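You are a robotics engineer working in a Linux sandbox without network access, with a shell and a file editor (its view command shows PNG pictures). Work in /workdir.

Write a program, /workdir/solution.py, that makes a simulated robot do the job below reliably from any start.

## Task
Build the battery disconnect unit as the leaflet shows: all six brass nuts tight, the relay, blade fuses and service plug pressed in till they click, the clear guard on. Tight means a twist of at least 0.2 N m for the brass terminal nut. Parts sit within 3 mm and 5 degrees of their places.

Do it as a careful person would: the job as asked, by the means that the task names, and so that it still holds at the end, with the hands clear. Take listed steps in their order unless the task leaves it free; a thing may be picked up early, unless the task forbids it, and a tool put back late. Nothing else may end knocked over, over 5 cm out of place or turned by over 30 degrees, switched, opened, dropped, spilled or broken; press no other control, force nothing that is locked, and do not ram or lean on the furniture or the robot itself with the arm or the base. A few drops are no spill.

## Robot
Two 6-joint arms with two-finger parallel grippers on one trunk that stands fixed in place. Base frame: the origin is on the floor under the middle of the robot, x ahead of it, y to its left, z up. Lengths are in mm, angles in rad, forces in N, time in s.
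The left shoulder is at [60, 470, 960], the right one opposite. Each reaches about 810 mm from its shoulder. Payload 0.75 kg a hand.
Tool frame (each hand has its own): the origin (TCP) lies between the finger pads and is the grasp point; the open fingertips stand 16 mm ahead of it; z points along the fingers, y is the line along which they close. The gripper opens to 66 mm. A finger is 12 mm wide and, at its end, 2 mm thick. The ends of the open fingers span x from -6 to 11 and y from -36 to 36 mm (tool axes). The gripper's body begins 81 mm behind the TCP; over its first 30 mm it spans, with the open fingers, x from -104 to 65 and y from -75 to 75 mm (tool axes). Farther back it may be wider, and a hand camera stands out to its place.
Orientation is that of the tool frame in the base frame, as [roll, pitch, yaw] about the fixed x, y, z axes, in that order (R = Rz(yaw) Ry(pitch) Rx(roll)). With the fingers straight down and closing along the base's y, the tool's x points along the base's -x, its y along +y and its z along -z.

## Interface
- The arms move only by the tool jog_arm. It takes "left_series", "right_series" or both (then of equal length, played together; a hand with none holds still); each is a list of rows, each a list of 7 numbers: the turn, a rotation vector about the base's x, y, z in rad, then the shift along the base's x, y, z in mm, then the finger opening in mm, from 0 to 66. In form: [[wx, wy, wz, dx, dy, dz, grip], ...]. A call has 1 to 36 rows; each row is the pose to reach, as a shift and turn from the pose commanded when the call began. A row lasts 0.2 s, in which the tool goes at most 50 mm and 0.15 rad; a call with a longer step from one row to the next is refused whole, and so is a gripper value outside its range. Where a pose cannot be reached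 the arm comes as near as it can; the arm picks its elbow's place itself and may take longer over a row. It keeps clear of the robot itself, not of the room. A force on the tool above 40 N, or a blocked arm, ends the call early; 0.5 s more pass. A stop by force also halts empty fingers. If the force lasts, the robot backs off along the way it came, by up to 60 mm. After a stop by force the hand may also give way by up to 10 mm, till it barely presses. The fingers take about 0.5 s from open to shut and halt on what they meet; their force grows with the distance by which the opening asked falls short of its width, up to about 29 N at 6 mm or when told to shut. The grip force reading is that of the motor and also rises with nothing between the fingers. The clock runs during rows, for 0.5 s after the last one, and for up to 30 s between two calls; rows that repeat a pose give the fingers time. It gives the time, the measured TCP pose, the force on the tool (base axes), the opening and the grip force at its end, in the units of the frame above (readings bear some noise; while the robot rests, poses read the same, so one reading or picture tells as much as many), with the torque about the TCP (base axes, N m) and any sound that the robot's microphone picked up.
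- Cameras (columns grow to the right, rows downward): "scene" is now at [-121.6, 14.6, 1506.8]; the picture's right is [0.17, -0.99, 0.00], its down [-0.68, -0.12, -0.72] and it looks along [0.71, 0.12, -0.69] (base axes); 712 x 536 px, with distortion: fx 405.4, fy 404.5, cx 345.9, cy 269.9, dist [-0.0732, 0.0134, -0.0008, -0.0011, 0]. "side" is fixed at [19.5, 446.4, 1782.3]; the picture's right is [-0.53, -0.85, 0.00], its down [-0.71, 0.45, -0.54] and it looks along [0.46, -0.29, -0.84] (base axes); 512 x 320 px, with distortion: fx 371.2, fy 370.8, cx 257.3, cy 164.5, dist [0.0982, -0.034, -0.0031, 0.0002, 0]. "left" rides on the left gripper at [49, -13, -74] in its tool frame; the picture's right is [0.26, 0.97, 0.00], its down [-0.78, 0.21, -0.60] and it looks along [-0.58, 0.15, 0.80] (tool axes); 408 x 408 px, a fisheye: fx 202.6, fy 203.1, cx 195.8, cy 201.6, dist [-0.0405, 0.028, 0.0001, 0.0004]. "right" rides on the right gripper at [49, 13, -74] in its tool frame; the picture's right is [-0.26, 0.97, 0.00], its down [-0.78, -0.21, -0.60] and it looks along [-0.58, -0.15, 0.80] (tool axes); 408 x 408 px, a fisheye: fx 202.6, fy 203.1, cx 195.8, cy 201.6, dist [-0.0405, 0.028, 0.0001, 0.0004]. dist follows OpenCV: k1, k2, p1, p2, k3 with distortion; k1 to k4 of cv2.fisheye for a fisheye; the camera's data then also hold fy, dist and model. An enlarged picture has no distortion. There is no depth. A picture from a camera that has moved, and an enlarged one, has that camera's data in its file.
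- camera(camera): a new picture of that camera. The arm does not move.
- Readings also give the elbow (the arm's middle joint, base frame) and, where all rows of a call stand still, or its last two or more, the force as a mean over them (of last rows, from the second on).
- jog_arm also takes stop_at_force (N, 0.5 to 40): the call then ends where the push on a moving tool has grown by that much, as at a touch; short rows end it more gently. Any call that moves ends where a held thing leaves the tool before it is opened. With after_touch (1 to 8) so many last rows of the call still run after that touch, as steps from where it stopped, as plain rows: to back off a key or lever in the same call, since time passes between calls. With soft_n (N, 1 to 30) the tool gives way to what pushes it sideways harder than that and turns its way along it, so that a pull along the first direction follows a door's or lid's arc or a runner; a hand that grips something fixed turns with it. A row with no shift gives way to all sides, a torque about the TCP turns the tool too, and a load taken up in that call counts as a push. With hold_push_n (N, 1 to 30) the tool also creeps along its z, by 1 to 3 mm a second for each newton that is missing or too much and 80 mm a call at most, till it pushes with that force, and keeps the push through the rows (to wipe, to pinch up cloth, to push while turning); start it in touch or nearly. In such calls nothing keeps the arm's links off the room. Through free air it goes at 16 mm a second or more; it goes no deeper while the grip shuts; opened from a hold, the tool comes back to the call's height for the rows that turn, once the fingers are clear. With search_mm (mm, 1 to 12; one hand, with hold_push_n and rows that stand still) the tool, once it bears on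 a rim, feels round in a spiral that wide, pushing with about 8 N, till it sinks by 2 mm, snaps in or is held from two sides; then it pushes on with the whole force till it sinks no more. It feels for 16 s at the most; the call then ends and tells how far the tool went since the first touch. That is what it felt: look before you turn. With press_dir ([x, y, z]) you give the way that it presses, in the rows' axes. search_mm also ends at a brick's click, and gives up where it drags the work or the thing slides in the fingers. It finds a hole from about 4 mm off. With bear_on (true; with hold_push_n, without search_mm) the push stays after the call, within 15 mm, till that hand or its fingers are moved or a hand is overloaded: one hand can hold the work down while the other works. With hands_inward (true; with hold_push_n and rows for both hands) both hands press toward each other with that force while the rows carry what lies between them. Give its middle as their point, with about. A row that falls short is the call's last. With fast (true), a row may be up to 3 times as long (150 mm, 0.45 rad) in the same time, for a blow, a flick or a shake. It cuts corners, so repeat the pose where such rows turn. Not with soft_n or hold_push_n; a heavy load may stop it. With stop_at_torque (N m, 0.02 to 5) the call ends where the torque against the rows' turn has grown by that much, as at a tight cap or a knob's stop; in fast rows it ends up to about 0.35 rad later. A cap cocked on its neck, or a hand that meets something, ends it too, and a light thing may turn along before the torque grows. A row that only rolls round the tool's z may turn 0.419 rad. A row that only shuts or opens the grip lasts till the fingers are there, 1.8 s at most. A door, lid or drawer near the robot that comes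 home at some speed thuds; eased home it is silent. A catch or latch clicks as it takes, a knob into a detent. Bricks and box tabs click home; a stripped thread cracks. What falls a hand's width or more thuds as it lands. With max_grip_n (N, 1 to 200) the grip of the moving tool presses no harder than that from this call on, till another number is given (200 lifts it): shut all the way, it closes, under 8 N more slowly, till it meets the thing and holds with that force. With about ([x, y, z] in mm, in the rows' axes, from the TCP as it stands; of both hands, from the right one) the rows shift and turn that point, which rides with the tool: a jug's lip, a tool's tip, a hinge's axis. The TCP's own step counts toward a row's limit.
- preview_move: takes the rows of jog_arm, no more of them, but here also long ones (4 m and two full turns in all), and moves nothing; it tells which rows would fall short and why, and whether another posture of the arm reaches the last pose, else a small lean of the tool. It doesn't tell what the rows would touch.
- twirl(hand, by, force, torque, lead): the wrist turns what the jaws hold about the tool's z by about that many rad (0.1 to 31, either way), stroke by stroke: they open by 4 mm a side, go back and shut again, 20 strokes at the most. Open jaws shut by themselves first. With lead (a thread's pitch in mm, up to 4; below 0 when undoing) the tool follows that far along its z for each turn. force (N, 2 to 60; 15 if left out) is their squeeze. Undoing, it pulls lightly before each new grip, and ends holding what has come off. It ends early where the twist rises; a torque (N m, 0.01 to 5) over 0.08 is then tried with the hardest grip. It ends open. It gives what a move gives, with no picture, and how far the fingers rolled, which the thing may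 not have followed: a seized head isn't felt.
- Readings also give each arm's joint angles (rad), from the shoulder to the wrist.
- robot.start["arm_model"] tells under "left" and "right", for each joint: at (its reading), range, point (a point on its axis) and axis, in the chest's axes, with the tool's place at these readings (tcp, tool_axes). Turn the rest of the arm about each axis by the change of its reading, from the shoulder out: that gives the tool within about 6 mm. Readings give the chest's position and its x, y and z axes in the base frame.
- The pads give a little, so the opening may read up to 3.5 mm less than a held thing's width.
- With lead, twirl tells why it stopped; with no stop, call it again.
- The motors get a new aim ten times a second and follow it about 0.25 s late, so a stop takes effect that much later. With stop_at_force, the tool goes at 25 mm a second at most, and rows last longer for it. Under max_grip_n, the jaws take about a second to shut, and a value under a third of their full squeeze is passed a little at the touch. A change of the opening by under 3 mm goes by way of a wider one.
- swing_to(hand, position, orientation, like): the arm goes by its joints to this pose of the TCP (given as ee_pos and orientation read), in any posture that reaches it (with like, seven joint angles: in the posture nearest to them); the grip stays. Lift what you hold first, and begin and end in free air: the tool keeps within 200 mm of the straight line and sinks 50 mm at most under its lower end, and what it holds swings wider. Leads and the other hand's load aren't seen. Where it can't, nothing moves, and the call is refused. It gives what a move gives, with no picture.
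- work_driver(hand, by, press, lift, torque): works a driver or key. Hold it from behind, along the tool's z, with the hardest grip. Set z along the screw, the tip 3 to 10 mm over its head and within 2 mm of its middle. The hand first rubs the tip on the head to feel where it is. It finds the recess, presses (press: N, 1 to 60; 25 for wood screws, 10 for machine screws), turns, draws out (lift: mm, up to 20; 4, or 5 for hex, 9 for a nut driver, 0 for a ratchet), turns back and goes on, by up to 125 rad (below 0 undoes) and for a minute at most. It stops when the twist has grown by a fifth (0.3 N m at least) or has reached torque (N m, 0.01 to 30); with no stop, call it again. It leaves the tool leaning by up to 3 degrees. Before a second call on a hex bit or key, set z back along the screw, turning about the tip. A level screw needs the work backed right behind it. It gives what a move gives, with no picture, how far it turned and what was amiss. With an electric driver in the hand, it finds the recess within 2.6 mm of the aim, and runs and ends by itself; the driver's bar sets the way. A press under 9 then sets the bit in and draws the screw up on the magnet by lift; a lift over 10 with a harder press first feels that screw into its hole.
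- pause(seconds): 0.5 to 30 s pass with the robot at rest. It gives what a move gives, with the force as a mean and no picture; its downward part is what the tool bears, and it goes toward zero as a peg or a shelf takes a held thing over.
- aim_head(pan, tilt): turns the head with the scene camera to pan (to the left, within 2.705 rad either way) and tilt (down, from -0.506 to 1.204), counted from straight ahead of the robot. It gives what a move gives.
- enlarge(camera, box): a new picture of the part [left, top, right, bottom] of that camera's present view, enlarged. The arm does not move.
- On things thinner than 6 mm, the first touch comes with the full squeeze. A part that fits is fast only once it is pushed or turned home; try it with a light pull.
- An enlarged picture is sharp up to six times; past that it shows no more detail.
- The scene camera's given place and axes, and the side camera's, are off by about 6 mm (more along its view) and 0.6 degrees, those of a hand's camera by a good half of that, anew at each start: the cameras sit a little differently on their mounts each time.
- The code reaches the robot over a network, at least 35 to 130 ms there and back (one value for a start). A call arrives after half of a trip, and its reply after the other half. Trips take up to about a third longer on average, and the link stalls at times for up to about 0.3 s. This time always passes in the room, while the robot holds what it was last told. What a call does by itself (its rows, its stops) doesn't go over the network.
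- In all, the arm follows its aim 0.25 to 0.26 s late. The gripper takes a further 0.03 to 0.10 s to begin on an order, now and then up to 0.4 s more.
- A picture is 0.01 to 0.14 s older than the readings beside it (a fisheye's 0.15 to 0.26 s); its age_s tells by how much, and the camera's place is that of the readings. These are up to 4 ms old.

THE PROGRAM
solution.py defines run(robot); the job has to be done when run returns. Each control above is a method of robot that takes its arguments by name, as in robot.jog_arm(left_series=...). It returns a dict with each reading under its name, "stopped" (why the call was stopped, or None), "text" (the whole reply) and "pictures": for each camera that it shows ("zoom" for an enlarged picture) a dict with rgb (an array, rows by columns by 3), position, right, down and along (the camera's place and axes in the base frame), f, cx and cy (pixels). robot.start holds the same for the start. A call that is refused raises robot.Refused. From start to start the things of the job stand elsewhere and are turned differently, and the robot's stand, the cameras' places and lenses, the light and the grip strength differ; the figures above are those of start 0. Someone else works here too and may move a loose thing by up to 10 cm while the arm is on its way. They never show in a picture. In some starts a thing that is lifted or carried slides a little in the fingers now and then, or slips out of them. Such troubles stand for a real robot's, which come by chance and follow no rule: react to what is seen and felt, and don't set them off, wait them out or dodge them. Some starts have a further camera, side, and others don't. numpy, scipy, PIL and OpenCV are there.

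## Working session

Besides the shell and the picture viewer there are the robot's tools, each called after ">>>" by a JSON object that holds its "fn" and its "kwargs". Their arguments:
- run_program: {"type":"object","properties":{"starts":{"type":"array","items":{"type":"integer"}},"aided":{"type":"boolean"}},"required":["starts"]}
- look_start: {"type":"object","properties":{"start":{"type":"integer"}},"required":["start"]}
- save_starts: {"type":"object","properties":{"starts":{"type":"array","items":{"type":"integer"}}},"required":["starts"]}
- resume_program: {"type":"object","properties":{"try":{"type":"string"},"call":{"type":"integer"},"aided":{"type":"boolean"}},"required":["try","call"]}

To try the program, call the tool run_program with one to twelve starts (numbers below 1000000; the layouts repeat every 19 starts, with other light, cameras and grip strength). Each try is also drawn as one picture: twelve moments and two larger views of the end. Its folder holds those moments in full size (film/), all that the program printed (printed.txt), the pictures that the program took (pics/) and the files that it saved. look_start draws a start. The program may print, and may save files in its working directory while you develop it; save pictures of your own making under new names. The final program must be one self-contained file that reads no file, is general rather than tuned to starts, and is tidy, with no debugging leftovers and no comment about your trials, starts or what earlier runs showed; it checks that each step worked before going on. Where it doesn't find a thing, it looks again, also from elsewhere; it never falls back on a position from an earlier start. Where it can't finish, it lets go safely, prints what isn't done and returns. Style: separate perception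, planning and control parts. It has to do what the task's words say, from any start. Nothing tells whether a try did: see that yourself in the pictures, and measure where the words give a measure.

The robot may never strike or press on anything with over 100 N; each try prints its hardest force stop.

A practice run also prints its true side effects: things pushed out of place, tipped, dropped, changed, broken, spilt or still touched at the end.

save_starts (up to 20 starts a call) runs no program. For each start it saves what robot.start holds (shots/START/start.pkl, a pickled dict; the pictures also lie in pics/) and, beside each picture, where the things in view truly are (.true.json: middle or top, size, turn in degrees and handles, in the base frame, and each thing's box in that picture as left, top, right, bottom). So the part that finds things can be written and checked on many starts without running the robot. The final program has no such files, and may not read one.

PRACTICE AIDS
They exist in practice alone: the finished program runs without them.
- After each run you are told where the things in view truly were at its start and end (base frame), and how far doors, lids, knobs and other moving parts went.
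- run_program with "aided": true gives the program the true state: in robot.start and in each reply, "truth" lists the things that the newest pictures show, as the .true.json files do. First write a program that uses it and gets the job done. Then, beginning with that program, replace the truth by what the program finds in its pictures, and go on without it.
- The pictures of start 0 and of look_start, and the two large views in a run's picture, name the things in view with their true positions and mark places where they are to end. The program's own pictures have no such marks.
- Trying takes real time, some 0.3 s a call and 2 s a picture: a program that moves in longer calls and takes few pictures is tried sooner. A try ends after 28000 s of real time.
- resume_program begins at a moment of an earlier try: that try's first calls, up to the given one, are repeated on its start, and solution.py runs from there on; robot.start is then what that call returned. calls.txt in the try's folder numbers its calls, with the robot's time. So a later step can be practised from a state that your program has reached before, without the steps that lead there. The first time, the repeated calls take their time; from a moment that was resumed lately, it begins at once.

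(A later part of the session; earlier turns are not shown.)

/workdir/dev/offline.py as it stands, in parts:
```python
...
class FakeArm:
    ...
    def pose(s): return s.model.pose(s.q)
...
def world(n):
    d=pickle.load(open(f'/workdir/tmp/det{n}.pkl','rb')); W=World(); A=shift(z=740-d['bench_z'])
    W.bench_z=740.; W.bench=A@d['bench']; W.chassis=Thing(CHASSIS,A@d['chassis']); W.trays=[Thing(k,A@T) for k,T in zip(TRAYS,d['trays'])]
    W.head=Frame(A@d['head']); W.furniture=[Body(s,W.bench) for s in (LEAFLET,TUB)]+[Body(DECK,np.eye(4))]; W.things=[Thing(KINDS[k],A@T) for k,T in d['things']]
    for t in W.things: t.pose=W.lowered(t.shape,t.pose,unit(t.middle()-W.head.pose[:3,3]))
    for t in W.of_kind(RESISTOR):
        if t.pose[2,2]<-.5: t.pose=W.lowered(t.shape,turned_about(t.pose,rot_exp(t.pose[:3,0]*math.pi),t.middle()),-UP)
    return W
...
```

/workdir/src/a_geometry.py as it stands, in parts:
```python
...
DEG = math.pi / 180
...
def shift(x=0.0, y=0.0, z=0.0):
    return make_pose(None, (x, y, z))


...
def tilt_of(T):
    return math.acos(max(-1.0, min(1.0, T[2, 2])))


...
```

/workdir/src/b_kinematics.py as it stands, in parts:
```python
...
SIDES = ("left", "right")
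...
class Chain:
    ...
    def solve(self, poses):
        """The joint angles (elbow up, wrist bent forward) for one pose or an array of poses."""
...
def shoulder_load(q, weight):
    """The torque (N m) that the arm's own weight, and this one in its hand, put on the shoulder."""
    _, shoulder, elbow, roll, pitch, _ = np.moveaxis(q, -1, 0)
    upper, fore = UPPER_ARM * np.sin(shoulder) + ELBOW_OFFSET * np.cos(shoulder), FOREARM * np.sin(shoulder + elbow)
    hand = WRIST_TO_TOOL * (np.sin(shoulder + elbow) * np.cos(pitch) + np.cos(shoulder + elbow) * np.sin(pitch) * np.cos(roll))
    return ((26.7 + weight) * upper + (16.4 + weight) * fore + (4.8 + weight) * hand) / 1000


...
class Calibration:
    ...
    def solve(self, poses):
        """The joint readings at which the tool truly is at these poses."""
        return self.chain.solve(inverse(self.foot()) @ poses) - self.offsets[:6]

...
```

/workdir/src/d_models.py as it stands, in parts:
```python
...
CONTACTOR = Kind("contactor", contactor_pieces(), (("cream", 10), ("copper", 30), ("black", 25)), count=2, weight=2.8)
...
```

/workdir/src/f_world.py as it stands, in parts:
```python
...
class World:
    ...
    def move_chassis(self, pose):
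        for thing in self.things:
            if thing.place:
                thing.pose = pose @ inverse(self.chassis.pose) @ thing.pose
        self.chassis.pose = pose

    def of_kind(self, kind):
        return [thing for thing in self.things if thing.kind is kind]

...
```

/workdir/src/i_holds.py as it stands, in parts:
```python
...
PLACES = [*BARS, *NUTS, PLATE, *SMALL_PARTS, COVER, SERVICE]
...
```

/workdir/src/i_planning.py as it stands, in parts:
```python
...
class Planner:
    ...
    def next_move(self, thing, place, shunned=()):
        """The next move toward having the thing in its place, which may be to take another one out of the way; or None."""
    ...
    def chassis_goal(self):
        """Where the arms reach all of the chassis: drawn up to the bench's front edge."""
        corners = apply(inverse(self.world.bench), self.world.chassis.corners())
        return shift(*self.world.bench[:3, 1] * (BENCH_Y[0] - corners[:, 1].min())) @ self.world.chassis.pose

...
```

```bash
cd /workdir; cat tmp/stub.py; echo ----; cat dev/rig.py; echo ----; cat dev/build.py; echo ----; tail -40 runs/048_start16/solution.py; echo ---; cat runs/048_start16/printed.txt | cut -c1-220 | tail -40; ls runs/043_start35 | head -30; ls runs/036_start16
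```

```text
import sys; sys.path.insert(0,'/workdir/dev')
from rig import *
def run(robot):
    go(Job(robot))
----
"""helpers for experiments with the real modules"""
import sys,pickle,time,os,glob,io
sys.path[:0]=['/workdir/dev','/workdir/src','/workdir/tmp']
try:
    from k_job import *
except ModuleNotFoundError:
    from j_skills import *
from viz import overlay,label,sheet,plot
np.set_printoptions(precision=2,suppress=True,linewidth=200)
K=np.r_[1,1,1,57.3,57.3,57.3]
def things(r):
    t=r['truth']; return t['things'] if isinstance(t,dict) else t
def _named():
    N={}
    for k in [CHASSIS,*TRAYS,*PARTS]: N['kind '+k.name]=k; N['shape '+k.name]=k.shape
    for p in PLACES: N['place '+p.name]=p
    N['none']=None; N['deck']=DECK; N['leaflet']=LEAFLET; N['tub']=TUB
    return N
class _P(pickle.Pickler):
    def persistent_id(self,o): return 'none' if isinstance(o,(Fit,Picture)) else self.ids.get(id(o))
class _U(pickle.Unpickler):
    def persistent_load(self,n): return self.named[n]
def checkpoint(w,tag):
    for t in w.world.things+[w.world.chassis]: t.debug=None
    w.eyes.last=None
    N=_named(); N['robot']=w.link.robot; N['holds']=w.planner.holds
    with open(f'ck_{w.link.calls:04d}_{tag}.pkl','wb') as f:
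        p=_P(f); p.ids={id(v):k for k,v in N.items() if v is not None}; p.dump(w)
def restore(robot,path):
    w=_restore(robot,path)
    for a in w.arms: a.way=np.where(a.way>0,1.,-1.)
    w.__dict__.setdefault("trusted",[]); w.link.__dict__.setdefault("sounds",[]); w.link.arms=w.arms
    return w
def _restore(robot,path):
    path=sorted(glob.glob(path if path[0]=='/' else '/workdir/runs/'+path))[-1]
    with open(path,'rb') as f:
        u=_U(f); u.named=_named(); u.named['robot']=robot; u.named['holds']=functools.cache(Holds); w=u.load()
    if robot is not None and 'left_ee_pos' in robot.start:
        d=max(norm(np.array(robot.start[s+'_ee_pos'])-w.link.readings[s+'_ee_pos']) for s in SIDES)
        if d>0.3: print('RESTORE differs',d)
    return w
_n=[0]
def show(fit,tag,size=360,bodies=None):
    """saves the overlays of a fit"""
    ims=[]
    for pic in dict.fromkeys(p for p,b in fit.pairs):
        bs=[b for p,b in fit.pairs if p is pic]
        ims.append(label(overlay(pic,bs,fit.scene(pic),size,'all',most=500),tag+' '+' '.join('%.2f/%d'%fit.quality(b,pic) for b in bs[:3])))
    _n[0]+=1; cv2.imwrite(f'f{_n[0]:03d}_{tag.split()[0]}.jpg',np.hstack(ims)[...,::-1])
def snap(pics,tag,size=400):
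    ims=[label(cv2.resize(p.rgb,(int(size*p.size[0]/p.size[1]),size),interpolation=cv2.INTER_AREA),tag) for p in pics]
    _n[0]+=1; cv2.imwrite(f'f{_n[0]:03d}_{tag.split()[0]}.jpg',np.hstack(ims)[...,::-1])
def keep_scene(pic,eyes):
    _n[0]+=1; k=1400/pic.size[0]; im=cv2.resize(np.minimum(pic.rgb,255).astype(np.uint8),None,fx=k,fy=k,interpolation=cv2.INTER_AREA)
    for t in eyes.world.things:
        cv2.polylines(im,[cv2.convexHull((pic.project(t.corners())*k).astype(np.int32))],True,(0,255,255) if t.place else (255,0,255),1)
    cv2.imwrite(f'f{_n[0]:03d}_stock.jpg',im[...,::-1])
def start_number(): return int(os.getcwd().split('start')[-1])
def go(w):
    import resource,traceback
    try: w.run()
    except Exception: traceback.print_exc(file=sys.stdout); print('CRASH')
    print('rss',resource.getrusage(0).ru_maxrss//1024,'cpu %.0f'%time.process_time()); print('\n'*3+' '*2500)

# ---- logging of moves (dev only)
LOG=[]
def _patch():
    follow,confirm=Arm.follow,Arm.confirm
    def f(s,targets,opening=None,**o):
        q0=s.joints(); held=s.held; r=None
        try:
            r=follow(s,targets,opening,**o); return r
        finally:
            LOG.append(dict(call=s.link.calls,side=s.side,q0=q0,target=np.array(targets[-1]),n=len(targets),command=np.array(s.command),way=s.way.copy(),q=s.joints(),held=held and held.thing.kind.name,
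                grasp=held and held.grasp,force=s.force(),stop=r,who=[sys._getframe(k).f_code.co_name for k in (1,2,3)]))
    def c(s,T,within):
        d=difference(T,s.pose())
        if norm(d[:3])>min(within,3.0): print('   miss',sys._getframe(1).f_code.co_name,sys._getframe(2).f_code.co_name,d*K,'q',s.joints(),'dq',1e3*(s.model.solve(T)-s.joints()),'way',s.way,'F',s.force())
        return confirm(s,T,within)
    Arm.follow,Arm.confirm=f,c
_patch()
_go=go
def go(w):
    _go(w); pickle.dump(LOG,open('log.pkl','wb'))

# ---- dev runs end after an hour of the robot's time
LIMIT=[3700]
_call=Link.call
def _limited(s,name,**a):
    if s.readings['clock']>LIMIT[0]: raise RuntimeError('dev time limit')
    return _call(s,name,**a)
Link.call=_limited
----
"""joins src/*.py into one self-contained file"""
import re,sys,ast
ORDER='a_geometry b_kinematics c_fitting d_models e_search f_world g_control h_sight i_holds i_planning j_skills k_job'.split()
body,imports=[],[]
for m in ORDER:
    lines=[]
    for l in open(f'/workdir/src/{m}.py').read().split('\n'):
        if l.endswith('# build: drop'): continue
        if l.endswith('# build: import') or re.match(r'(import|from) ',l): imports.append(l.split('  #')[0]); continue
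        lines.append(l)
    body.append('\n'.join(lines).strip('\n'))
third=lambda l:l.split()[1].split('.')[0] in ('numpy','scipy','cv2')
key=lambda l:(l.startswith('from'),l.split()[1])
imports=set(imports)
head=open('/workdir/src/head.txt').read()+'\n'+'\n'.join(sorted((l for l in imports if not third(l)),key=key))+'\n\n'+'\n'.join(sorted(filter(third,imports),key=key))
text=head+'\n\n'+'\n\n\n'.join(body)+'\n'
text=re.sub(r'\n{4,}','\n\n\n',text); text=re.sub(r'\n{3}(    )',r'\n\n\1',text)
tree=ast.parse(text)
for f in ast.walk(tree):
    if isinstance(f,ast.FunctionDef):
        st={n.id for n in ast.walk(f) if isinstance(n,ast.Name) and isinstance(n.ctx,ast.Store)}|{a.arg for a in f.args.args}
        ld={n.id for n in ast.walk(f) if isinstance(n,ast.Name) and isinstance(n.ctx,ast.Load)}
        un=[n for n in st-ld if n not in ('_','self')]
        if un: print('unused in',f.name,un)
names=[n.name for n in ast.walk(tree) if isinstance(n,(ast.FunctionDef,ast.ClassDef))]+[t.id for n in tree.body if isinstance(n,ast.Assign) for x in n.targets for t in ast.walk(x) if isinstance(t,ast.Name)]
print('never used:',[n for n in set(names) if len(re.findall(r'\b'+n+r'\b',text))<2 and not n.startswith('__')])
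print('suspect:',[l.strip()[:70] for l in text.split('\n') if re.search(r'debug|\.say\(|rig\b|\.note\(|build:',l)])
out=sys.argv[1] if len(sys.argv)>1 else '/workdir/solution.py'
open(out,'w').write(text); print(out,len(text.split('\n')),'lines, longest',max(map(len,text.split('\n'))))
----
import sys; sys.path.insert(0,'/workdir/dev')
from rig import *
def run(robot):
    w=restore(robot,'036_start16/ck_0080*'); W=w.world
    t=W.of_kind(BLADE_FUSES[1])[0]; place=[p for p in PLACES if p.kind is t.kind][0]
    c=min(W.of_kind(CONTACTOR),key=lambda c:norm(c.middle()-t.middle()))
    try:
        for _ in range(3):
            if norm(c.middle()-t.middle())<170: w.carry_out(w.planner.aside(c,[w.planner._zone(t.middle(),400)],[]))
        w.make_way(); checkpoint(w,'moved')
        w.draw_out(t); checkpoint(w,'dragged'); print(apply(inverse(W.bench),t.middle()))
        for _ in range(2):
            m=w.planner.next_move(t,place); print('plan',w.planner.cost)
            if m and not m.final: w.carry_out(m,place)
    except Exception:
        import traceback; traceback.print_exc(file=sys.stdout)
---
RESTORE differs 0.31622776601680197
   miss glide travel [-0.99 -3.02  0.05 -0.39  0.02 -0.12] q [ 0.53  0.9   1.26 -1.21  0.67  1.72] dq [-2.27 -4.73 10.79 -8.69  2.18  5.02] way [ 1.  1. -1. -1. -1.  1.] F [-3.  -1.3  4. ]
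[82 134s c3 f1] take contactor right off 0.8 0.4 tilt 53 up 0.0
   at grasp [-0.34 -0.44 -0.31  0.25  0.26 -0.26] width 41.8 41.4 33.1
[85 141s c3 f1] test lift 14.21 [-0.53 -0.22 11.42] [ 20.   10.4 -15.2]
   miss glide back_off [ 1.38  0.41  2.64 -0.13 -0.33  0.12] q [ 0.47  0.94  1.12 -1.06  0.67  1.51] dq [ 0.1  -0.66 -4.95 -3.52  1.2  -2.01] way [-1. -1.  1.  1.  1. -1.] F [ 12.4   6.4 -13.2]
   held q 0.53 [-0.08 -0.48  0.36  0.69 -0.27  0.36]
   held q 0.53 [-0.08  0.11  0.12 -0.1  -0.04 -0.01]
   left q 0.55 [-0.5   0.52 -0.4   0.08 -0.42  0.59]
[98 166s c6 f5] drag green blade fuse right [-15.   -25.98   0.  ] tilt 40 [0.44 1.13 0.84 0.15 0.48 0.32]
   pressed [ 0.93  0.91 -0.45] [-8.9 -4.8 13.9]
   dragged [-14.83 -29.33  -0.34] [23.  11.8  1.3]
[257.61 172.08   3.82]
plan 12.572923720935256
[107 183s c11 f7] take green blade fuse right off 9.4 173.0 tilt 137 up 3.0
plan 14.158732691236848
[109 201s c27 f8] take green blade fuse right off 0.3 0.8 tilt 42 up 0.0
   at grasp [-0.19 -0.14 -0.35 -0.06 -0.07 -0.09] width 28.2 28.7 32.8
   held q 0.58 [ 0.02  0.22  3.52  0.18  7.25 -0.36]
   held q 0.58 [-0.14 -0.13 -0.13  0.22 -0.62  0.15]
   left q 0.53 [ 0.36 -0.21 -1.   -2.77 -0.28 -0.11]
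calls.txt
ck_0080_cal.pkl
ck_0260_chassis.pkl
ck_0283_back_contactor.pkl
ck_0307_front_contactor.pkl
ck_0332_main_fuse.pkl
ck_0360_current_sensor.pkl
ck_0383_back_left_nut.pkl
ck_0443_back_left_nut_tight.pkl
ck_0463_back_middle_nut.pkl
ck_0579_back_middle_nut_tight.pkl
ck_0601_back_right_nut.pkl
ck_0697_back_right_nut_tight.pkl
ck_0719_front_left_nut.pkl
ck_0779_front_left_nut_tight.pkl
ck_0802_front_middle_nut.pkl
ck_0863_front_middle_nut_tight.pkl
ck_0883_front_right_nut.pkl
ck_0943_front_right_nut_tight.pkl
ck_0968_barrier_plate.pkl
ck_0992_relay.pkl
ck_1017_resistor.pkl
ck_1063_yellow_blade_fuse.pkl
f001_inspect.jpg
f002_refit.jpg
f003_refit.jpg
f004_refit.jpg
f005_inspect.jpg
f006_refit.jpg
f007_refit.jpg
calls.txt
ck_0080_cal.pkl
ck_0236_chassis.pkl
ck_0259_back_contactor.pkl
ck_0283_front_contactor.pkl
ck_0308_main_fuse.pkl
ck_0336_current_sensor.pkl
ck_0359_back_left_nut.pkl
ck_0414_back_left_nut_tight.pkl
ck_0437_back_middle_nut.pkl
ck_0524_back_middle_nut_tight.pkl
ck_0546_back_right_nut.pkl
ck_0631_back_right_nut_tight.pkl
ck_0653_front_left_nut.pkl
ck_0706_front_left_nut_tight.pkl
ck_0729_front_middle_nut.pkl
ck_0785_front_middle_nut_tight.pkl
ck_0805_front_right_nut.pkl
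ck_0870_front_right_nut_tight.pkl
ck_0894_barrier_plate.pkl
ck_0918_relay.pkl
ck_0943_resistor.pkl
ck_0989_yellow_blade_fuse.pkl
f001_inspect.jpg
f002_refit.jpg
f003_refit.jpg
f004_refit.jpg
f005_inspect.jpg
f006_refit.jpg
f007_refit.jpg
f008_refit.jpg
f009_inspect.jpg
f010_refit.jpg
f011_refit.jpg
f012_refit.jpg
f013_inspect.jpg
f014_refit.jpg
f015_refit.jpg
f016_refit.jpg
f017_inspect.jpg
f018_refit.jpg
f019_refit.jpg
f020_refit.jpg
f021_inspect.jpg
f022_refit.jpg
f023_refit.jpg
f024_refit.jpg
f025_inspect.jpg
f026_refit.jpg
f027_refit.jpg
f028_refit.jpg
f029_stock.jpg
f030_chassis.jpg
f031_chassis.jpg
f032_inspect.jpg
f033_refit.jpg
f034_refit.jpg
f035_seat.jpg
f036_refit.jpg
f037_chassis.jpg
f038_inspect.jpg
f039_refit.jpg
f040_refit.jpg
f041_seat.jpg
f042_refit.jpg
f043_chassis.jpg
f044_inspect.jpg
f045_refit.jpg
f046_refit.jpg
f047_seat.jpg
f048_refit.jpg
f049_chassis.jpg
f050_inspect.jpg
f051_inspect.jpg
f052_refit.jpg
f053_refit.jpg
f054_seat.jpg
f055_refit.jpg
f056_chassis.jpg
f057_inspect.jpg
f058_refit.jpg
f059_refit.jpg
f060_seat.jpg
f061_refit.jpg
f062_refit.jpg
f063_refit.jpg
f064_chassis.jpg
f065_inspect.jpg
f066_refit.jpg
f067_refit.jpg
f068_seat.jpg
f069_seat.jpg
f070_refit.jpg
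f071_refit.jpg
f072_chassis.jpg
f073_stock.jpg
f074_refit.jpg
f075_refit.jpg
f076_chassis.jpg
f077_inspect.jpg
f078_refit.jpg
f079_refit.jpg
f080_seat.jpg
f081_refit.jpg
f082_refit.jpg
f083_refit.jpg
f084_chassis.jpg
f085_inspect.jpg
f086_refit.jpg
f087_refit.jpg
f088_seat.jpg
f089_refit.jpg
f090_refit.jpg
f091_refit.jpg
f092_chassis.jpg
f093_inspect.jpg
f094_refit.jpg
f095_refit.jpg
f096_seat.jpg
f097_refit.jpg
f098_refit.jpg
f099_refit.jpg
f100_chassis.jpg
f101_inspect.jpg
f102_refit.jpg
f103_refit.jpg
f104_seat.jpg
f105_refit.jpg
f106_refit.jpg
f107_refit.jpg
f108_chassis.jpg
f109_inspect.jpg
f110_refit.jpg
f111_refit.jpg
f112_seat.jpg
f113_refit.jpg
f114_chassis.jpg
f115_inspect.jpg
f116_refit.jpg
f117_refit.jpg
f118_seat.jpg
f119_chassis.jpg
f120_inspect.jpg
f121_refit.jpg
f122_refit.jpg
f123_seat.jpg
f124_refit.jpg
f125_chassis.jpg
f126_inspect.jpg
f127_inspect.jpg
f128_refit.jpg
f129_refit.jpg
f130_refit.jpg
f131_inspect.jpg
f132_refit.jpg
f133_refit.jpg
f134_seat.jpg
f135_chassis.jpg
f136_inspect.jpg
f137_inspect.jpg
f138_inspect.jpg
f139_inspect.jpg
f140_inspect.jpg
f141_inspect.jpg
f142_inspect.jpg
f143_inspect.jpg
f144_inspect.jpg
f145_inspect.jpg
f146_chassis.jpg
f147_stock.jpg
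f148_chassis.jpg
f149_inspect.jpg
f150_inspect.jpg
f151_inspect.jpg
f152_inspect.jpg
f153_inspect.jpg
f154_inspect.jpg
f155_inspect.jpg
f156_inspect.jpg
f157_inspect.jpg
f158_inspect.jpg
f159_chassis.jpg
f160_stock.jpg
f161_chassis.jpg
f162_inspect.jpg
f163_inspect.jpg
f164_inspect.jpg
f165_inspect.jpg
f166_inspect.jpg
f167_inspect.jpg
f168_inspect.jpg
f169_inspect.jpg
f170_inspect.jpg
f171_inspect.jpg
f172_chassis.jpg
f173_stock.jpg
f174_chassis.jpg
f175_inspect.jpg
f176_inspect.jpg
f177_inspect.jpg
f178_inspect.jpg
f179_inspect.jpg
f180_inspect.jpg
f181_inspect.jpg
f182_inspect.jpg
f183_inspect.jpg
f184_inspect.jpg
f185_chassis.jpg
f186_stock.jpg
f187_chassis.jpg
f188_inspect.jpg
f189_inspect.jpg
f190_inspect.jpg
f191_inspect.jpg
f192_inspect.jpg
f193_inspect.jpg
f194_inspect.jpg
f195_inspect.jpg
f196_inspect.jpg
f197_inspect.jpg
f198_chassis.jpg
f199_stock.jpg
f200_chassis.jpg
f201_inspect.jpg
f202_inspect.jpg
f203_inspect.jpg
f204_inspect.jpg
f205_inspect.jpg
f206_inspect.jpg
f207_inspect.jpg
f208_inspect.jpg
f209_inspect.jpg
f210_inspect.jpg
f211_chassis.jpg
f212_stock.jpg
f213_chassis.jpg
f214_inspect.jpg
f215_inspect.jpg
f216_inspect.jpg
f217_inspect.jpg
f218_inspect.jpg
f219_inspect.jpg
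f220_inspect.jpg
f221_inspect.jpg
f222_inspect.jpg
f223_inspect.jpg
f224_chassis.jpg
f225_stock.jpg
f226_chassis.jpg
f227_inspect.jpg
f228_inspect.jpg
f229_inspect.jpg
f230_inspect.jpg
f231_inspect.jpg
f232_inspect.jpg
f233_inspect.jpg
f234_inspect.jpg
f235_inspect.jpg
f236_inspect.jpg
film.png
log.pkl
printed.txt
solution.py
```

View /workdir/runs/049_start130/film.png

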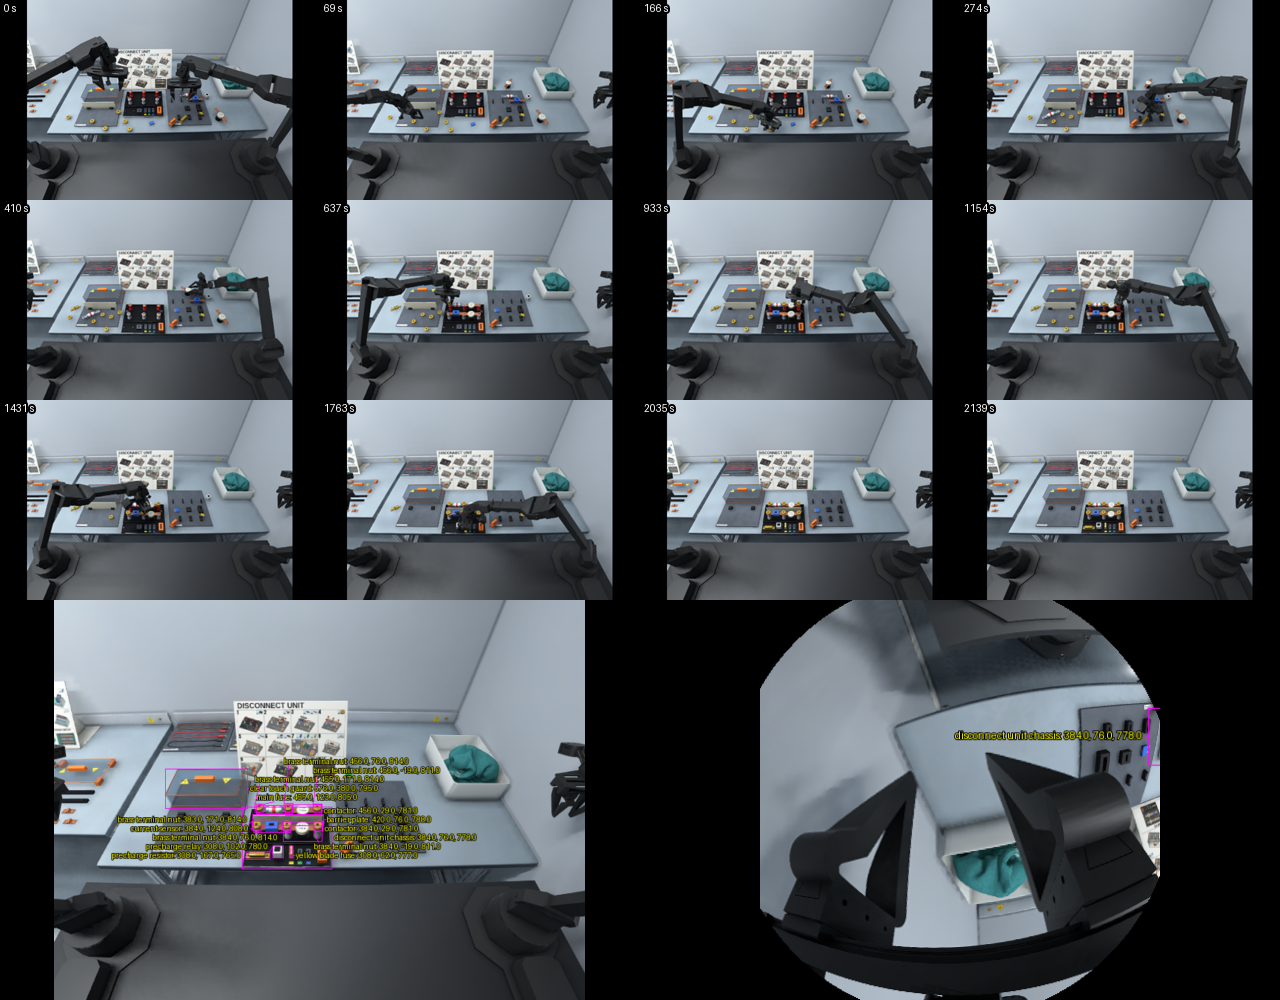

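```bash
cd /workdir; sed -n 1010,1100p runs/049_start130/calls.txt | cut -c1-150 | paste -sd' ' | fold -w 3000; echo; sed -n 262,400p runs/049_start122/calls.txt | cut -c1-100 | paste -sd'|' | fold -w 4000; cat dev/offline.py; cat tmp/td.py
```

```text
1010 1774.3 s jog_arm 1011 1774.4 s enlarge 1012 1774.5 s enlarge 1013 1777.1 s jog_arm 1014 1778.9 s jog_arm 1015 1780.5 s jog_arm 1016 1781.5 s jog_arm 1017 1783.0 s jog_arm 1018 1783.2 s enlarge 1019 1783.3 s enlarge 1020 1789.6 s jog_arm 1021 1789.7 s enlarge 1022 1789.8 s enlarge 1023 1791.2 s jog_arm 1024 1791.3 s enlarge 1025 1791.4 s enlarge 1026 1791.5 s camera 1027 1791.6 s enlarge 1028 1794.0 s jog_arm 1029 1795.5 s jog_arm 1030 1796.3 s jog_arm 1031 1797.5 s jog_arm 1032 1799.3 s jog_arm 1033 1799.4 s enlarge 1034 1799.5 s enlarge 1035 1799.7 s enlarge 1036 1806.5 s jog_arm 1037 1812.1 s jog_arm 1038 1812.2 s enlarge 1039 1812.4 s enlarge 1040 1814.8 s jog_arm 1041 1815.8 s jog_arm 1042 1817.4 s jog_arm 1043 1817.5 s enlarge 1044 1817.6 s enlarge 1045 1825.5 s jog_arm 1046 1827.3 s jog_arm 1047 1827.4 s enlarge 1048 1827.5 s enlarge 1049 1829.4 s jog_arm 1050 1830.3 s jog_arm 1051 1832.3 s jog_arm 1052 1832.4 s enlarge 1053 1832.5 s enlarge 1054 1836.9 s jog_arm 1055 1836.9 s enlarge 1056 1837.1 s enlarge 1057 1839.6 s jog_arm 1058 1840.6 s jog_arm 1059 1842.2 s jog_arm 1060 1842.3 s enlarge 1061 1842.4 s enlarge 1062 1850.3 s jog_arm 1063 1853.3 s jog_arm 1064 1853.4 s enlarge 1065 1853.5 s enlarge 1066 1855.2 s jog_arm 1067 1855.3 s camera 1068 1855.4 s enlarge 1069 1857.7 s jog_arm 1070 1859.4 s jog_arm 1071 1861.4 s jog_arm 1072 1862.2 s jog_arm 1073 1863.2 s jog_arm 1074 1865.0 s jog_arm 1075 1865.1 s enlarge 1076 1872.0 s jog_arm 1077 1872.1 s enlarge 1078 1872.3 s enlarge 1079 1874.1 s jog_arm 1080 1876.3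 s jog_arm 1081 1878.3 s jog_arm 1082 1883.1 s jog_arm 1083 1884.9 s jog_arm 1084 1885.9 s jog_arm 1085 1886.0 s enlarge 1086 1886.1 s enlarge 1087 1886.3 s enlarge 1088 1886.5 s enlarge 1089 1887.8 s jog_arm 1090 1889.6 s jog_arm 1091 1893.8 s jog_arm 1092 1893.9 s enlarge 1093 1894.1 s camera 1094 1894.2 s enlarge 1095 1894.3 s enlarge 1096 1894.4 s enlarge 1097 1894.5 s enlarge 1098 1894.5 s enlarge 1099 1894.6 s enlarge 1100 1894.7 s enlarge

262 483.0 s enlarge|263 483.2 s enlarge|264 498.6 s jog_arm|265 498.7 s enlarge|266 499.0 s enlarge|267 500.7 s jog_arm|268 502.5 s jog_arm|269 506.5 s jog_arm|270 506.6 s enlarge|271 506.8 s camera|272 506.8 s enlarge|273 506.9 s enlarge|274 507.0 s enlarge|275 507.1 s enlarge|276 507.2 s enlarge|277 507.2 s enlarge|278 507.3 s enlarge|279 507.4 s enlarge|280 507.5 s enlarge|281 507.5 s enlarge|282 507.6 s enlarge|283 507.7 s enlarge|284 507.7 s enlarge|285 507.8 s enlarge|286 507.9 s enlarge|287 508.0 s enlarge|288 508.0 s enlarge|289 508.1 s enlarge|290 513.6 s enlarge|291 513.8 s enlarge|292 513.9 s enlarge|293 531.8 s jog_arm|294 531.8 s enlarge|295 534.5 s jog_arm|296 535.9 s jog_arm|297 538.3 s jog_arm|298 539.6 s jog_arm|299 540.4 s swing_to|300 541.2 s swing_to|301 542.9 s jog_arm|302 543.9 s swing_to|303 544.7 s swing_to|304 547.4 s jog_arm|305 548.1 s swing_to|306 548.9 s swing_to|307 552.9 s jog_arm|308 553.6 s swing_to|309 554.4 s swing_to|310 556.5 s jog_arm|311 557.2 s swing_to|312 558.0 s swing_to|313 560.0 s jog_arm|314 560.8 s swing_to|315 561.6 s swing_to|316 563.4 s jog_arm|317 564.2 s swing_to|318 565.0 s swing_to|319 566.2 s jog_arm|320 566.9 s swing_to|321 567.7 s swing_to|322 571.2 s jog_arm|323 572.0 s swing_to|324 572.7 s swing_to|325 574.3 s jog_arm|326 575.1 s swing_to|327 575.9 s swing_to|328 577.9 s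 jog_arm|329 578.7 s swing_to|330 579.5 s swing_to|331 581.5 s jog_arm|332 582.3 s swing_to|333 583.1 s swing_to|334 587.1 s jog_arm|335 587.9 s swing_to|336 588.7 s swing_to|337 590.3 s jog_arm|338 591.0 s swing_to|339 591.8 s swing_to|340 593.4 s jog_arm|341 595.0 s jog_arm|342 596.6 s jog_arm|343 597.4 s jog_arm|344 598.2 s swing_to|345 599.0 s swing_to|346 603.5 s jog_arm|347 604.3 s swing_to|348 605.1 s swing_to|349 606.7 s jog_arm|350 607.5 s swing_to|351 608.2 s swing_to|352 609.8 s jog_arm|353 610.5 s swing_to|354 611.3 s swing_to|355 612.5 s jog_arm|356 613.3 s swing_to|357 614.1 s swing_to|358 616.0 s jog_arm|359 616.8 s swing_to|360 617.5 s swing_to|361 619.8 s jog_arm|362 620.6 s swing_to|363 621.4 s swing_to|364 623.1 s jog_arm|365 625.1 s jog_arm|366 627.5 s jog_arm|367 629.9 s jog_arm|368 629.9 s enlarge|369 630.0 s enlarge|370 631.8 s jog_arm|371 632.6 s swing_to|372 633.4 s swing_to|373 634.6 s jog_arm|374 635.4 s swing_to|375 636.2 s swing_to|376 637.6 s jog_arm|377 638.4 s swing_to|378 639.1 s swing_to|379 640.4 s jog_arm|380 641.2 s swing_to|381 642.0 s swing_to|382 643.2 s jog_arm|383 644.0 s swing_to|384 644.8 s swing_to|385 646.5 s jog_arm|386 647.2 s swing_to|387 648.0 s swing_to|388 649.3 s jog_arm|389 650.1 s swing_to|390 650.9 s swing_to|391 652.4 s jog_arm|392 653.1 s swing_to|393 653.9 s swing_to|394 655.0 s jog_arm|395 655.8 s swing_to|396 656.6 s swing_to|397 663.7 s jog_arm|398 664.5 s swing_to|399 665.3 s swing_to|400 666.6 s jog_arm
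from rig import *
class FakeArm:
    def __init__(s,side):
        s.side=side; s.chain=Chain(side); s.held=None; s.opening=66
        cam=make_pose(np.array([[.26*(1 if side=='left' else -1),-.78,-.58],[.97,.21*(1 if side=='left' else -1),.15*(1 if side=='left' else -1)],[0,-.6,.8]]),(49,-13 if side=='left' else 13,-74))
        s.model=Calibration(s.chain,cam); s.q=Worker.rest_posture(s)
    def joints(s): return s.q
    def pose(s): return s.model.pose(s.q)
    def width(s): return s.opening
KINDS={k.name:k for k in PARTS}
def world(n):
    d=pickle.load(open(f'/workdir/tmp/det{n}.pkl','rb')); W=World(); A=shift(z=740-d['bench_z'])
    W.bench_z=740.; W.bench=A@d['bench']; W.chassis=Thing(CHASSIS,A@d['chassis']); W.trays=[Thing(k,A@T) for k,T in zip(TRAYS,d['trays'])]
    W.head=Frame(A@d['head']); W.furniture=[Body(s,W.bench) for s in (LEAFLET,TUB)]+[Body(DECK,np.eye(4))]; W.things=[Thing(KINDS[k],A@T) for k,T in d['things']]
    for t in W.things: t.pose=W.lowered(t.shape,t.pose,unit(t.middle()-W.head.pose[:3,3]))
    for t in W.of_kind(RESISTOR):
        if t.pose[2,2]<-.5: t.pose=W.lowered(t.shape,turned_about(t.pose,rot_exp(t.pose[:3,0]*math.pi),t.middle()),-UP)
    return W
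def topview(W,scale=0.42,extra=(),title=''):
    im=np.full((int(760*scale),int(1400*scale),3),235,np.uint8)
    def px(p): p=np.asarray(p); return np.round(16*scale*np.stack([700-p[...,1],900-p[...,0]],-1)).astype(np.int32)
    cv2.polylines(im,[px(apply(W.bench,[(BENCH_X[0],BENCH_Y[0],0),(BENCH_X[1],BENCH_Y[0],0),(BENCH_X[1],BENCH_Y[1],0),(BENCH_X[0],BENCH_Y[1],0)]))],True,(0,0,0),1,cv2.LINE_AA,4)
    names=list(COLOURS); ps=[(apply(b.pose,p.points),COLOURS[names[p.material]] if names[p.material]!='mat' else (170,175,185)) for b in W.bodies()+W.furniture+list(extra) for p in b.shape.pieces]
    for P,c in sorted(ps,key=lambda t:t[0][:,2].max()): cv2.fillConvexPoly(im,cv2.convexHull(px(P)),c,cv2.LINE_AA,4)
    for y in (470,-470):
        for r in (575,700): cv2.circle(im,tuple(px((60,y,0))),int(16*scale*r),(255,0,255),1,cv2.LINE_AA,4)
    return label(im,title)
from offline import *
print(FINGER_POINTS[FINGER_POINTS[:,2]>15])
for ck in ('036_start16/ck_0080*','043_start35/ck_*cal*','043_start35/ck_1063*'):
    w=restore(None,ck); W=w.world; t=W.of_kind(BLADE_FUSES[1])[0]
    print(t.kind.name,apply(inverse(W.bench),t.middle()),t.middle()); t0=time.time()
    print(w.planner.next_move(t,[p for p in PLACES if p.kind is t.kind][0]),time.time()-t0); t0=time.time()
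    d=w.planner.drag(t); print(d and (d.arm.side,d.way,d.tool,d.arm.model.solve(d.tool)),time.time()-t0)
    if d:
        t.pose=shift(*d.way)@t.pose; m=w.planner.next_move(t,[p for p in PLACES if p.kind is t.kind][0]); print(w.planner.cost,m and (m.width,m.final))
```

```bash
cd /workdir; ./py tmp/td.py 2>&1 | tail -32; cat src/b_kinematics.py | head -90; cat py
```

```text
[[-2.5   0.   16.  ]
 [ 0.12  0.   16.  ]
 [ 8.5   0.   16.  ]]
green blade fuse [225.99 200.67   4.  ] [ 704.88 -147.28  742.82]
None 9.612265825271606
None 0.2008037567138672
green blade fuse [226.08 200.73   3.88] [ 682.72 -163.76  745.2 ]
None 9.660045146942139
None 0.35889315605163574
green blade fuse [226.08 200.73   3.88] [ 682.72 -163.76  745.2 ]
None 3.044848918914795
('right', array([ -8.68, -49.24,   0.  ]), array([[  -0.62,   -0.57,    0.54,  678.49],
       [  -0.26,    0.8 ,    0.54, -169.05],
       [  -0.74,    0.2 ,   -0.64,  766.95],
       [   0.  ,    0.  ,    0.  ,    1.  ]]), array([ 0.36,  1.1 ,  0.98,  1.03,  0.4 , -1.02])) 0.3259756565093994
12.009959851612532 (np.float64(28.7), False)
from a_geometry import *  # build: drop

# ----------------------------------------------------------------------------
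# Kinematics
# ----------------------------------------------------------------------------

SIDES = ("left", "right")
UPPER_ARM, ELBOW_OFFSET, FOREARM, WRIST_TO_TOOL = 300.0, 59.55, 300.0, 199.75
JOINT_RANGE = np.array([[-3.05, 3.05], [-1.81, 1.2217], [0.035, 3.1], [-3.05, 3.05], [-1.83, 2.199], [-3.054, 3.054]])


class Chain:
    """An arm's six joints: waist, shoulder, elbow, forearm roll, wrist pitch, wrist roll."""

    def __init__(self, side):
        self.sign = 1 if side == "right" else -1
        self.shoulder = np.array([60.0, -470.0 * self.sign, 960.0])

    def links(self, q):
        """The poses of the upper arm (at the shoulder), the forearm (at the wrist) and the tool."""
        upper = rot_z(self.sign * q[0]) @ rot_y(q[1])
        fore = upper @ rot_y(q[2]) @ rot_z(self.sign * q[3])
        tool = fore @ rot_y(q[4]) @ rot_z(self.sign * q[5])
        wrist = self.shoulder + upper @ (ELBOW_OFFSET, 0, UPPER_ARM) + FOREARM * fore[:, 2]
        return make_pose(upper, self.shoulder), make_pose(fore, wrist), make_pose(tool, wrist + WRIST_TO_TOOL * tool[:, 2])

    def pose(self, q):
        return self.links(q)[2]

    def jacobian(self, q):
        upper, fore, tool = self.links(q)
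        elbow, wrist = apply(upper, (ELBOW_OFFSET, 0, UPPER_ARM)), fore[:3, 3]
        axes = np.array([self.sign * UP, upper[:3, 1], upper[:3, 1], self.sign * fore[:3, 2], fore[:3, 1], self.sign * tool[:3, 2]])
        pivots = np.array([self.shoulder, self.shoulder, elbow, wrist, wrist, wrist])
        return np.vstack([np.cross(axes, tool[:3, 3] - pivots).T, axes.T])

    def solve(self, poses):
        """The joint angles (elbow up, wrist bent forward) for one pose or an array of poses."""
        R = poses[..., :3, :3]
        x, y, z = np.moveaxis(poses[..., :3, 3] - WRIST_TO_TOOL * R[..., 2] - self.shoulder, -1, 0)
        waist, out = np.arctan2(y, x), np.hypot(x, y)
        upper, kink = math.hypot(UPPER_ARM, ELBOW_OFFSET), math.atan2(ELBOW_OFFSET, UPPER_ARM)
        reach = np.clip(np.hypot(out, z), 50.0, upper + FOREARM)
        bend = np.arccos(np.clip((reach ** 2 - upper ** 2 - FOREARM ** 2) / (2 * upper * FOREARM), -1, 1))
        shoulder = np.arctan2(out, z) - np.arctan2(FOREARM * np.sin(bend), upper + FOREARM * np.cos(bend)) - kink
        slope = (shoulder + bend + kink)[..., None]
        outward = np.cos(waist)[..., None] * R[..., 0, :] + np.sin(waist)[..., None] * R[..., 1, :]
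        across = np.cos(waist)[..., None] * R[..., 1, :] - np.sin(waist)[..., None] * R[..., 0, :]
        under = np.cos(slope) * outward - np.sin(slope) * R[..., 2, :]
        along = np.sin(slope) * outward + np.cos(slope) * R[..., 2, :]
        return np.stack([self.sign * waist, shoulder, bend + kink, self.sign * np.arctan2(across[..., 2], under[..., 2]),
                         np.arccos(np.clip(along[..., 2], -1, 1)), self.sign * np.arctan2(along[..., 1], -along[..., 0])], -1)


def joint_slack(q):
    """How far (rad) postures are from the joints' limits, a stretched elbow and a straight wrist; below 0 they are of no use."""
    low = np.array([-2.0, -1.2, 0.55, -2.2, 0.22, JOINT_RANGE[5, 0] + 0.03])
    high = np.array([2.0, JOINT_RANGE[1, 1], 2.7, 2.2, JOINT_RANGE[4, 1] - 0.04, JOINT_RANGE[5, 1] - 0.03])
    return np.minimum(q - low, high - q).min(-1)


def shoulder_load(q, weight):
    """The torque (N m) that the arm's own weight, and this one in its hand, put on the shoulder."""
    _, shoulder, elbow, roll, pitch, _ = np.moveaxis(q, -1, 0)
    upper, fore = UPPER_ARM * np.sin(shoulder) + ELBOW_OFFSET * np.cos(shoulder), FOREARM * np.sin(shoulder + elbow)
    hand = WRIST_TO_TOOL * (np.sin(shoulder + elbow) * np.cos(pitch) + np.cos(shoulder + elbow) * np.sin(pitch) * np.cos(roll))
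    return ((26.7 + weight) * upper + (16.4 + weight) * fore + (4.8 + weight) * hand) / 1000


def tool_axes(tilt, heading, yaw):
    """A tool that points down, its x along yaw, then is tilted so that the fingers point toward heading."""
    return rot_exp(tilt * np.array([math.sin(heading), -math.cos(heading), 0])) @ rot_z(yaw) @ rot_x(math.pi)


class Calibration:
    """What the readings of one arm leave out: offsets of its joints, of its foot and of its camera on the hand."""

    SPREAD = np.r_[np.array([1.2, 0.6, 0.5, 2.5, 1.5, 3.0]) * DEG, [8.0] * 3, [0.7 * DEG] * 3, [2.0] * 3, [0.3 * DEG] * 3]
    SCATTER = np.r_[[0.3] * 3, [0.07 * DEG] * 3]

    def __init__(self, chain, camera):
        """camera: the camera's stated pose in the tool frame."""
        self.chain, self.camera = chain, camera
        self.offsets = np.zeros(18)
        self.covariance = np.diag(self.SPREAD ** 2)
        self.sightings = []

    def foot(self, offsets=None):
        step = (self.offsets if offsets is None else offsets)[6:12]
        return nudge(shift(*self.chain.shoulder), step) @ shift(*-self.chain.shoulder)
#!/bin/bash
export OPENBLAS_NUM_THREADS=1 PYTHONPATH=/workdir/dev:$PYTHONPATH
exec python3 "$@"
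```

View /workdir/runs/049_start123/film.png

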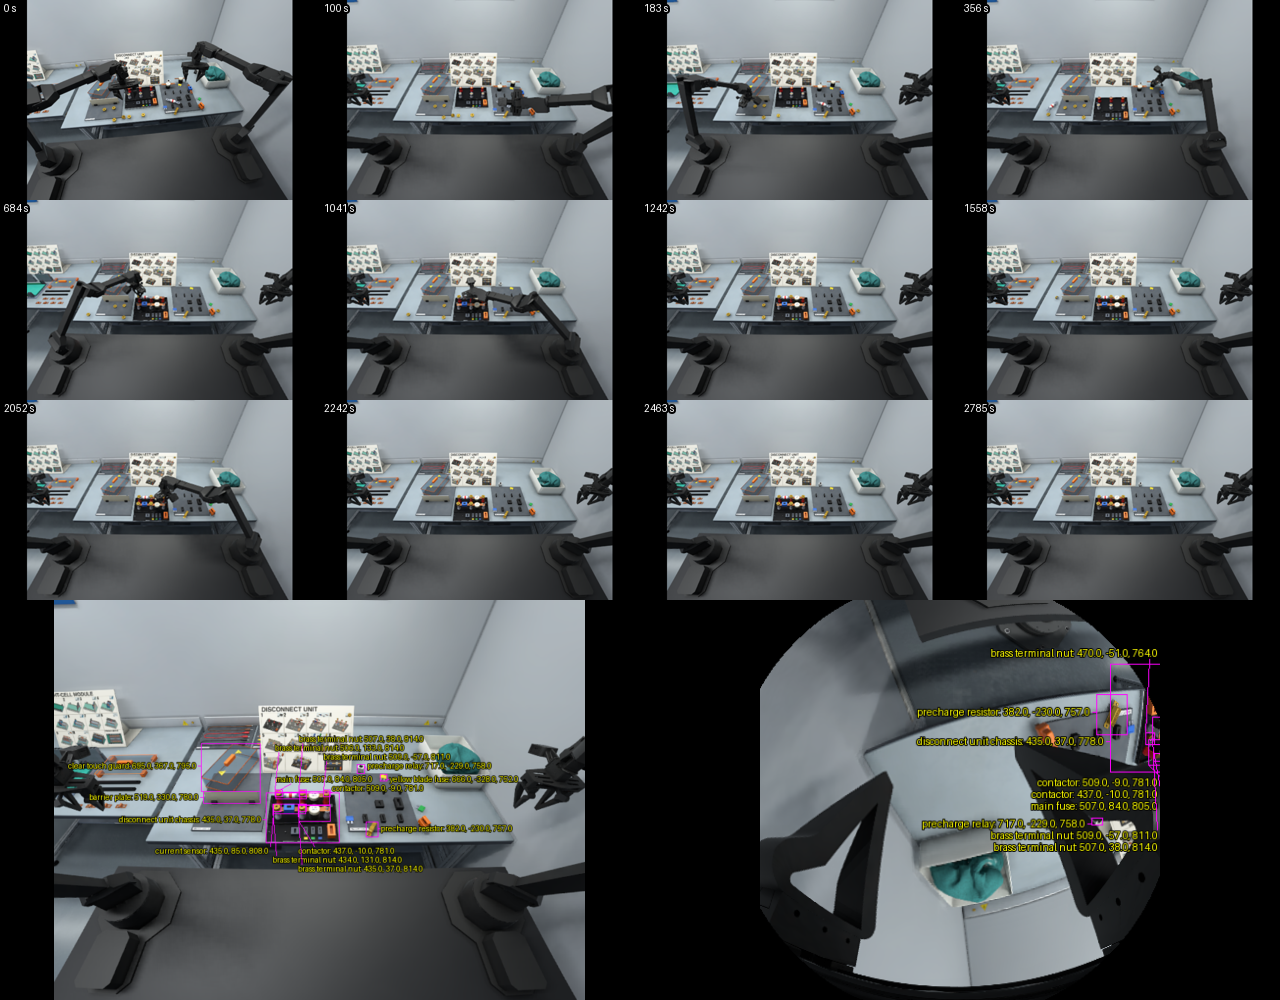

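```bash
cd /workdir; cat > tmp/u1.py <<'E'
from offline import *
W=world(8); arms=[FakeArm(s) for s in SIDES]; P=Planner(W,arms)
W.move_chassis(P.chassis_goal())
cs=W.of_kind(CONTACTOR); print([c.pose[:3,3] for c in cs])
c=max(cs,key=lambda c:c.pose[0,3])
for p in (c.pose[:3,3].copy(),(768,-358,740),(775,-358,740),(750,-358,740)):
    c.pose=shift(*(np.array(p)-c.pose[:3,3]))@c.pose
    m=P.next_move(c,PLACES[0]); 
    if m: T=c.pose@m.pick; q=m.arm.model.solve(T); print(p,P.cost,m.final,m.thing is c,q,180-tilt_of(T)/DEG,shoulder_load(q,2.9),T[:3,3])
    else: print(p,None)
E
./py tmp/u1.py; grep -n "CHASSIS" -A28 src/d_models.py | head -120
```

```text
[array([ 705.16, -207.63,  748.26]), array([ 763.92, -353.26,  745.84])]
[ 763.92 -353.26  745.84] 54.57714095032243 False True [ 0.13  1.08  0.94  0.46  0.24 -0.46] 51.54351758071704 15.059625688814863 [ 768.16 -354.98  791.48]
(768, -358, 740) 60.84306861580136 False True [ 0.12  1.11  0.91  0.47  0.25 -0.47] 51.54351758071704 15.148636374710334 [ 772.24 -359.72  785.65]
(775, -358, 740) 73.34923589476053 False True [ 0.16  1.13  0.86 -0.11  0.25 -0.03] 51.78314612001549 15.280606232954739 [ 778.89 -358.15  786.6 ]
(750, -358, 740) 37.74995116722408 False True [ 0.09  1.04  1.08  1.16  0.24 -1.58] 54.12865513665456 14.700656140569851 [ 753.69 -359.63  787.26]
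180:CHASSIS = Kind("chassis", chassis_pieces(), (("orange", 12), ("red", 90)), turns=(), level=True)
181-TRAYS = (Kind("left mat", left_tray_pieces()), Kind("right mat", right_tray_pieces()))
182-CONTACTOR = Kind("contactor", contactor_pieces(), (("cream", 10), ("copper", 30), ("black", 25)), count=2, weight=2.8)
183-SENSOR = Kind("current sensor", sensor_pieces(), (("blue", 10), ("copper", 30)), weight=0.8)
184-MAIN_FUSE = Kind("main fuse", main_fuse_pieces(), (("red", 6), ("white", 12)), turns=(HALF_TURN, rot_x(math.pi), rot_y(math.pi)), weight=1.2)
185-NUT = Kind("nut", nut_pieces(), (("brass", 7),), count=6, turns=[rot_z(k * 30 * DEG) for k in range(1, 12)])
186-BARRIER = Kind("barrier plate", barrier_pieces(), (("cream", 22),), level=True, weight=0.6)
187-RELAY = Kind("relay", relay_pieces(), (("white", 10), ("black", 14)))
188-RESISTOR = Kind("resistor", resistor_pieces(), (("brass", 10),))
189-BLADE_FUSES = [Kind(colour + " blade fuse", blade_fuse_pieces(colour), ((colour, 7),)) for colour in FUSE_X]
190-GUARD = Kind("guard", guard_pieces(), (("orange", 12), ("yellow", 70)), level=True, plain=guard_top_pieces(), weight=2.2)
191-PLUG = Kind("service plug", plug_pieces(), (("orange", 12),))
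192-PARTS = [CONTACTOR, SENSOR, MAIN_FUSE, NUT, BARRIER, RELAY, RESISTOR, *BLADE_FUSES, GUARD, PLUG]
193-
194-
195-class Thing(Body):
196-    def __init__(self, kind, pose):
197-        super().__init__(kind.shape, pose)
198-        self.kind = kind
199-        self.place = None       # its place on the chassis, once it is there
```

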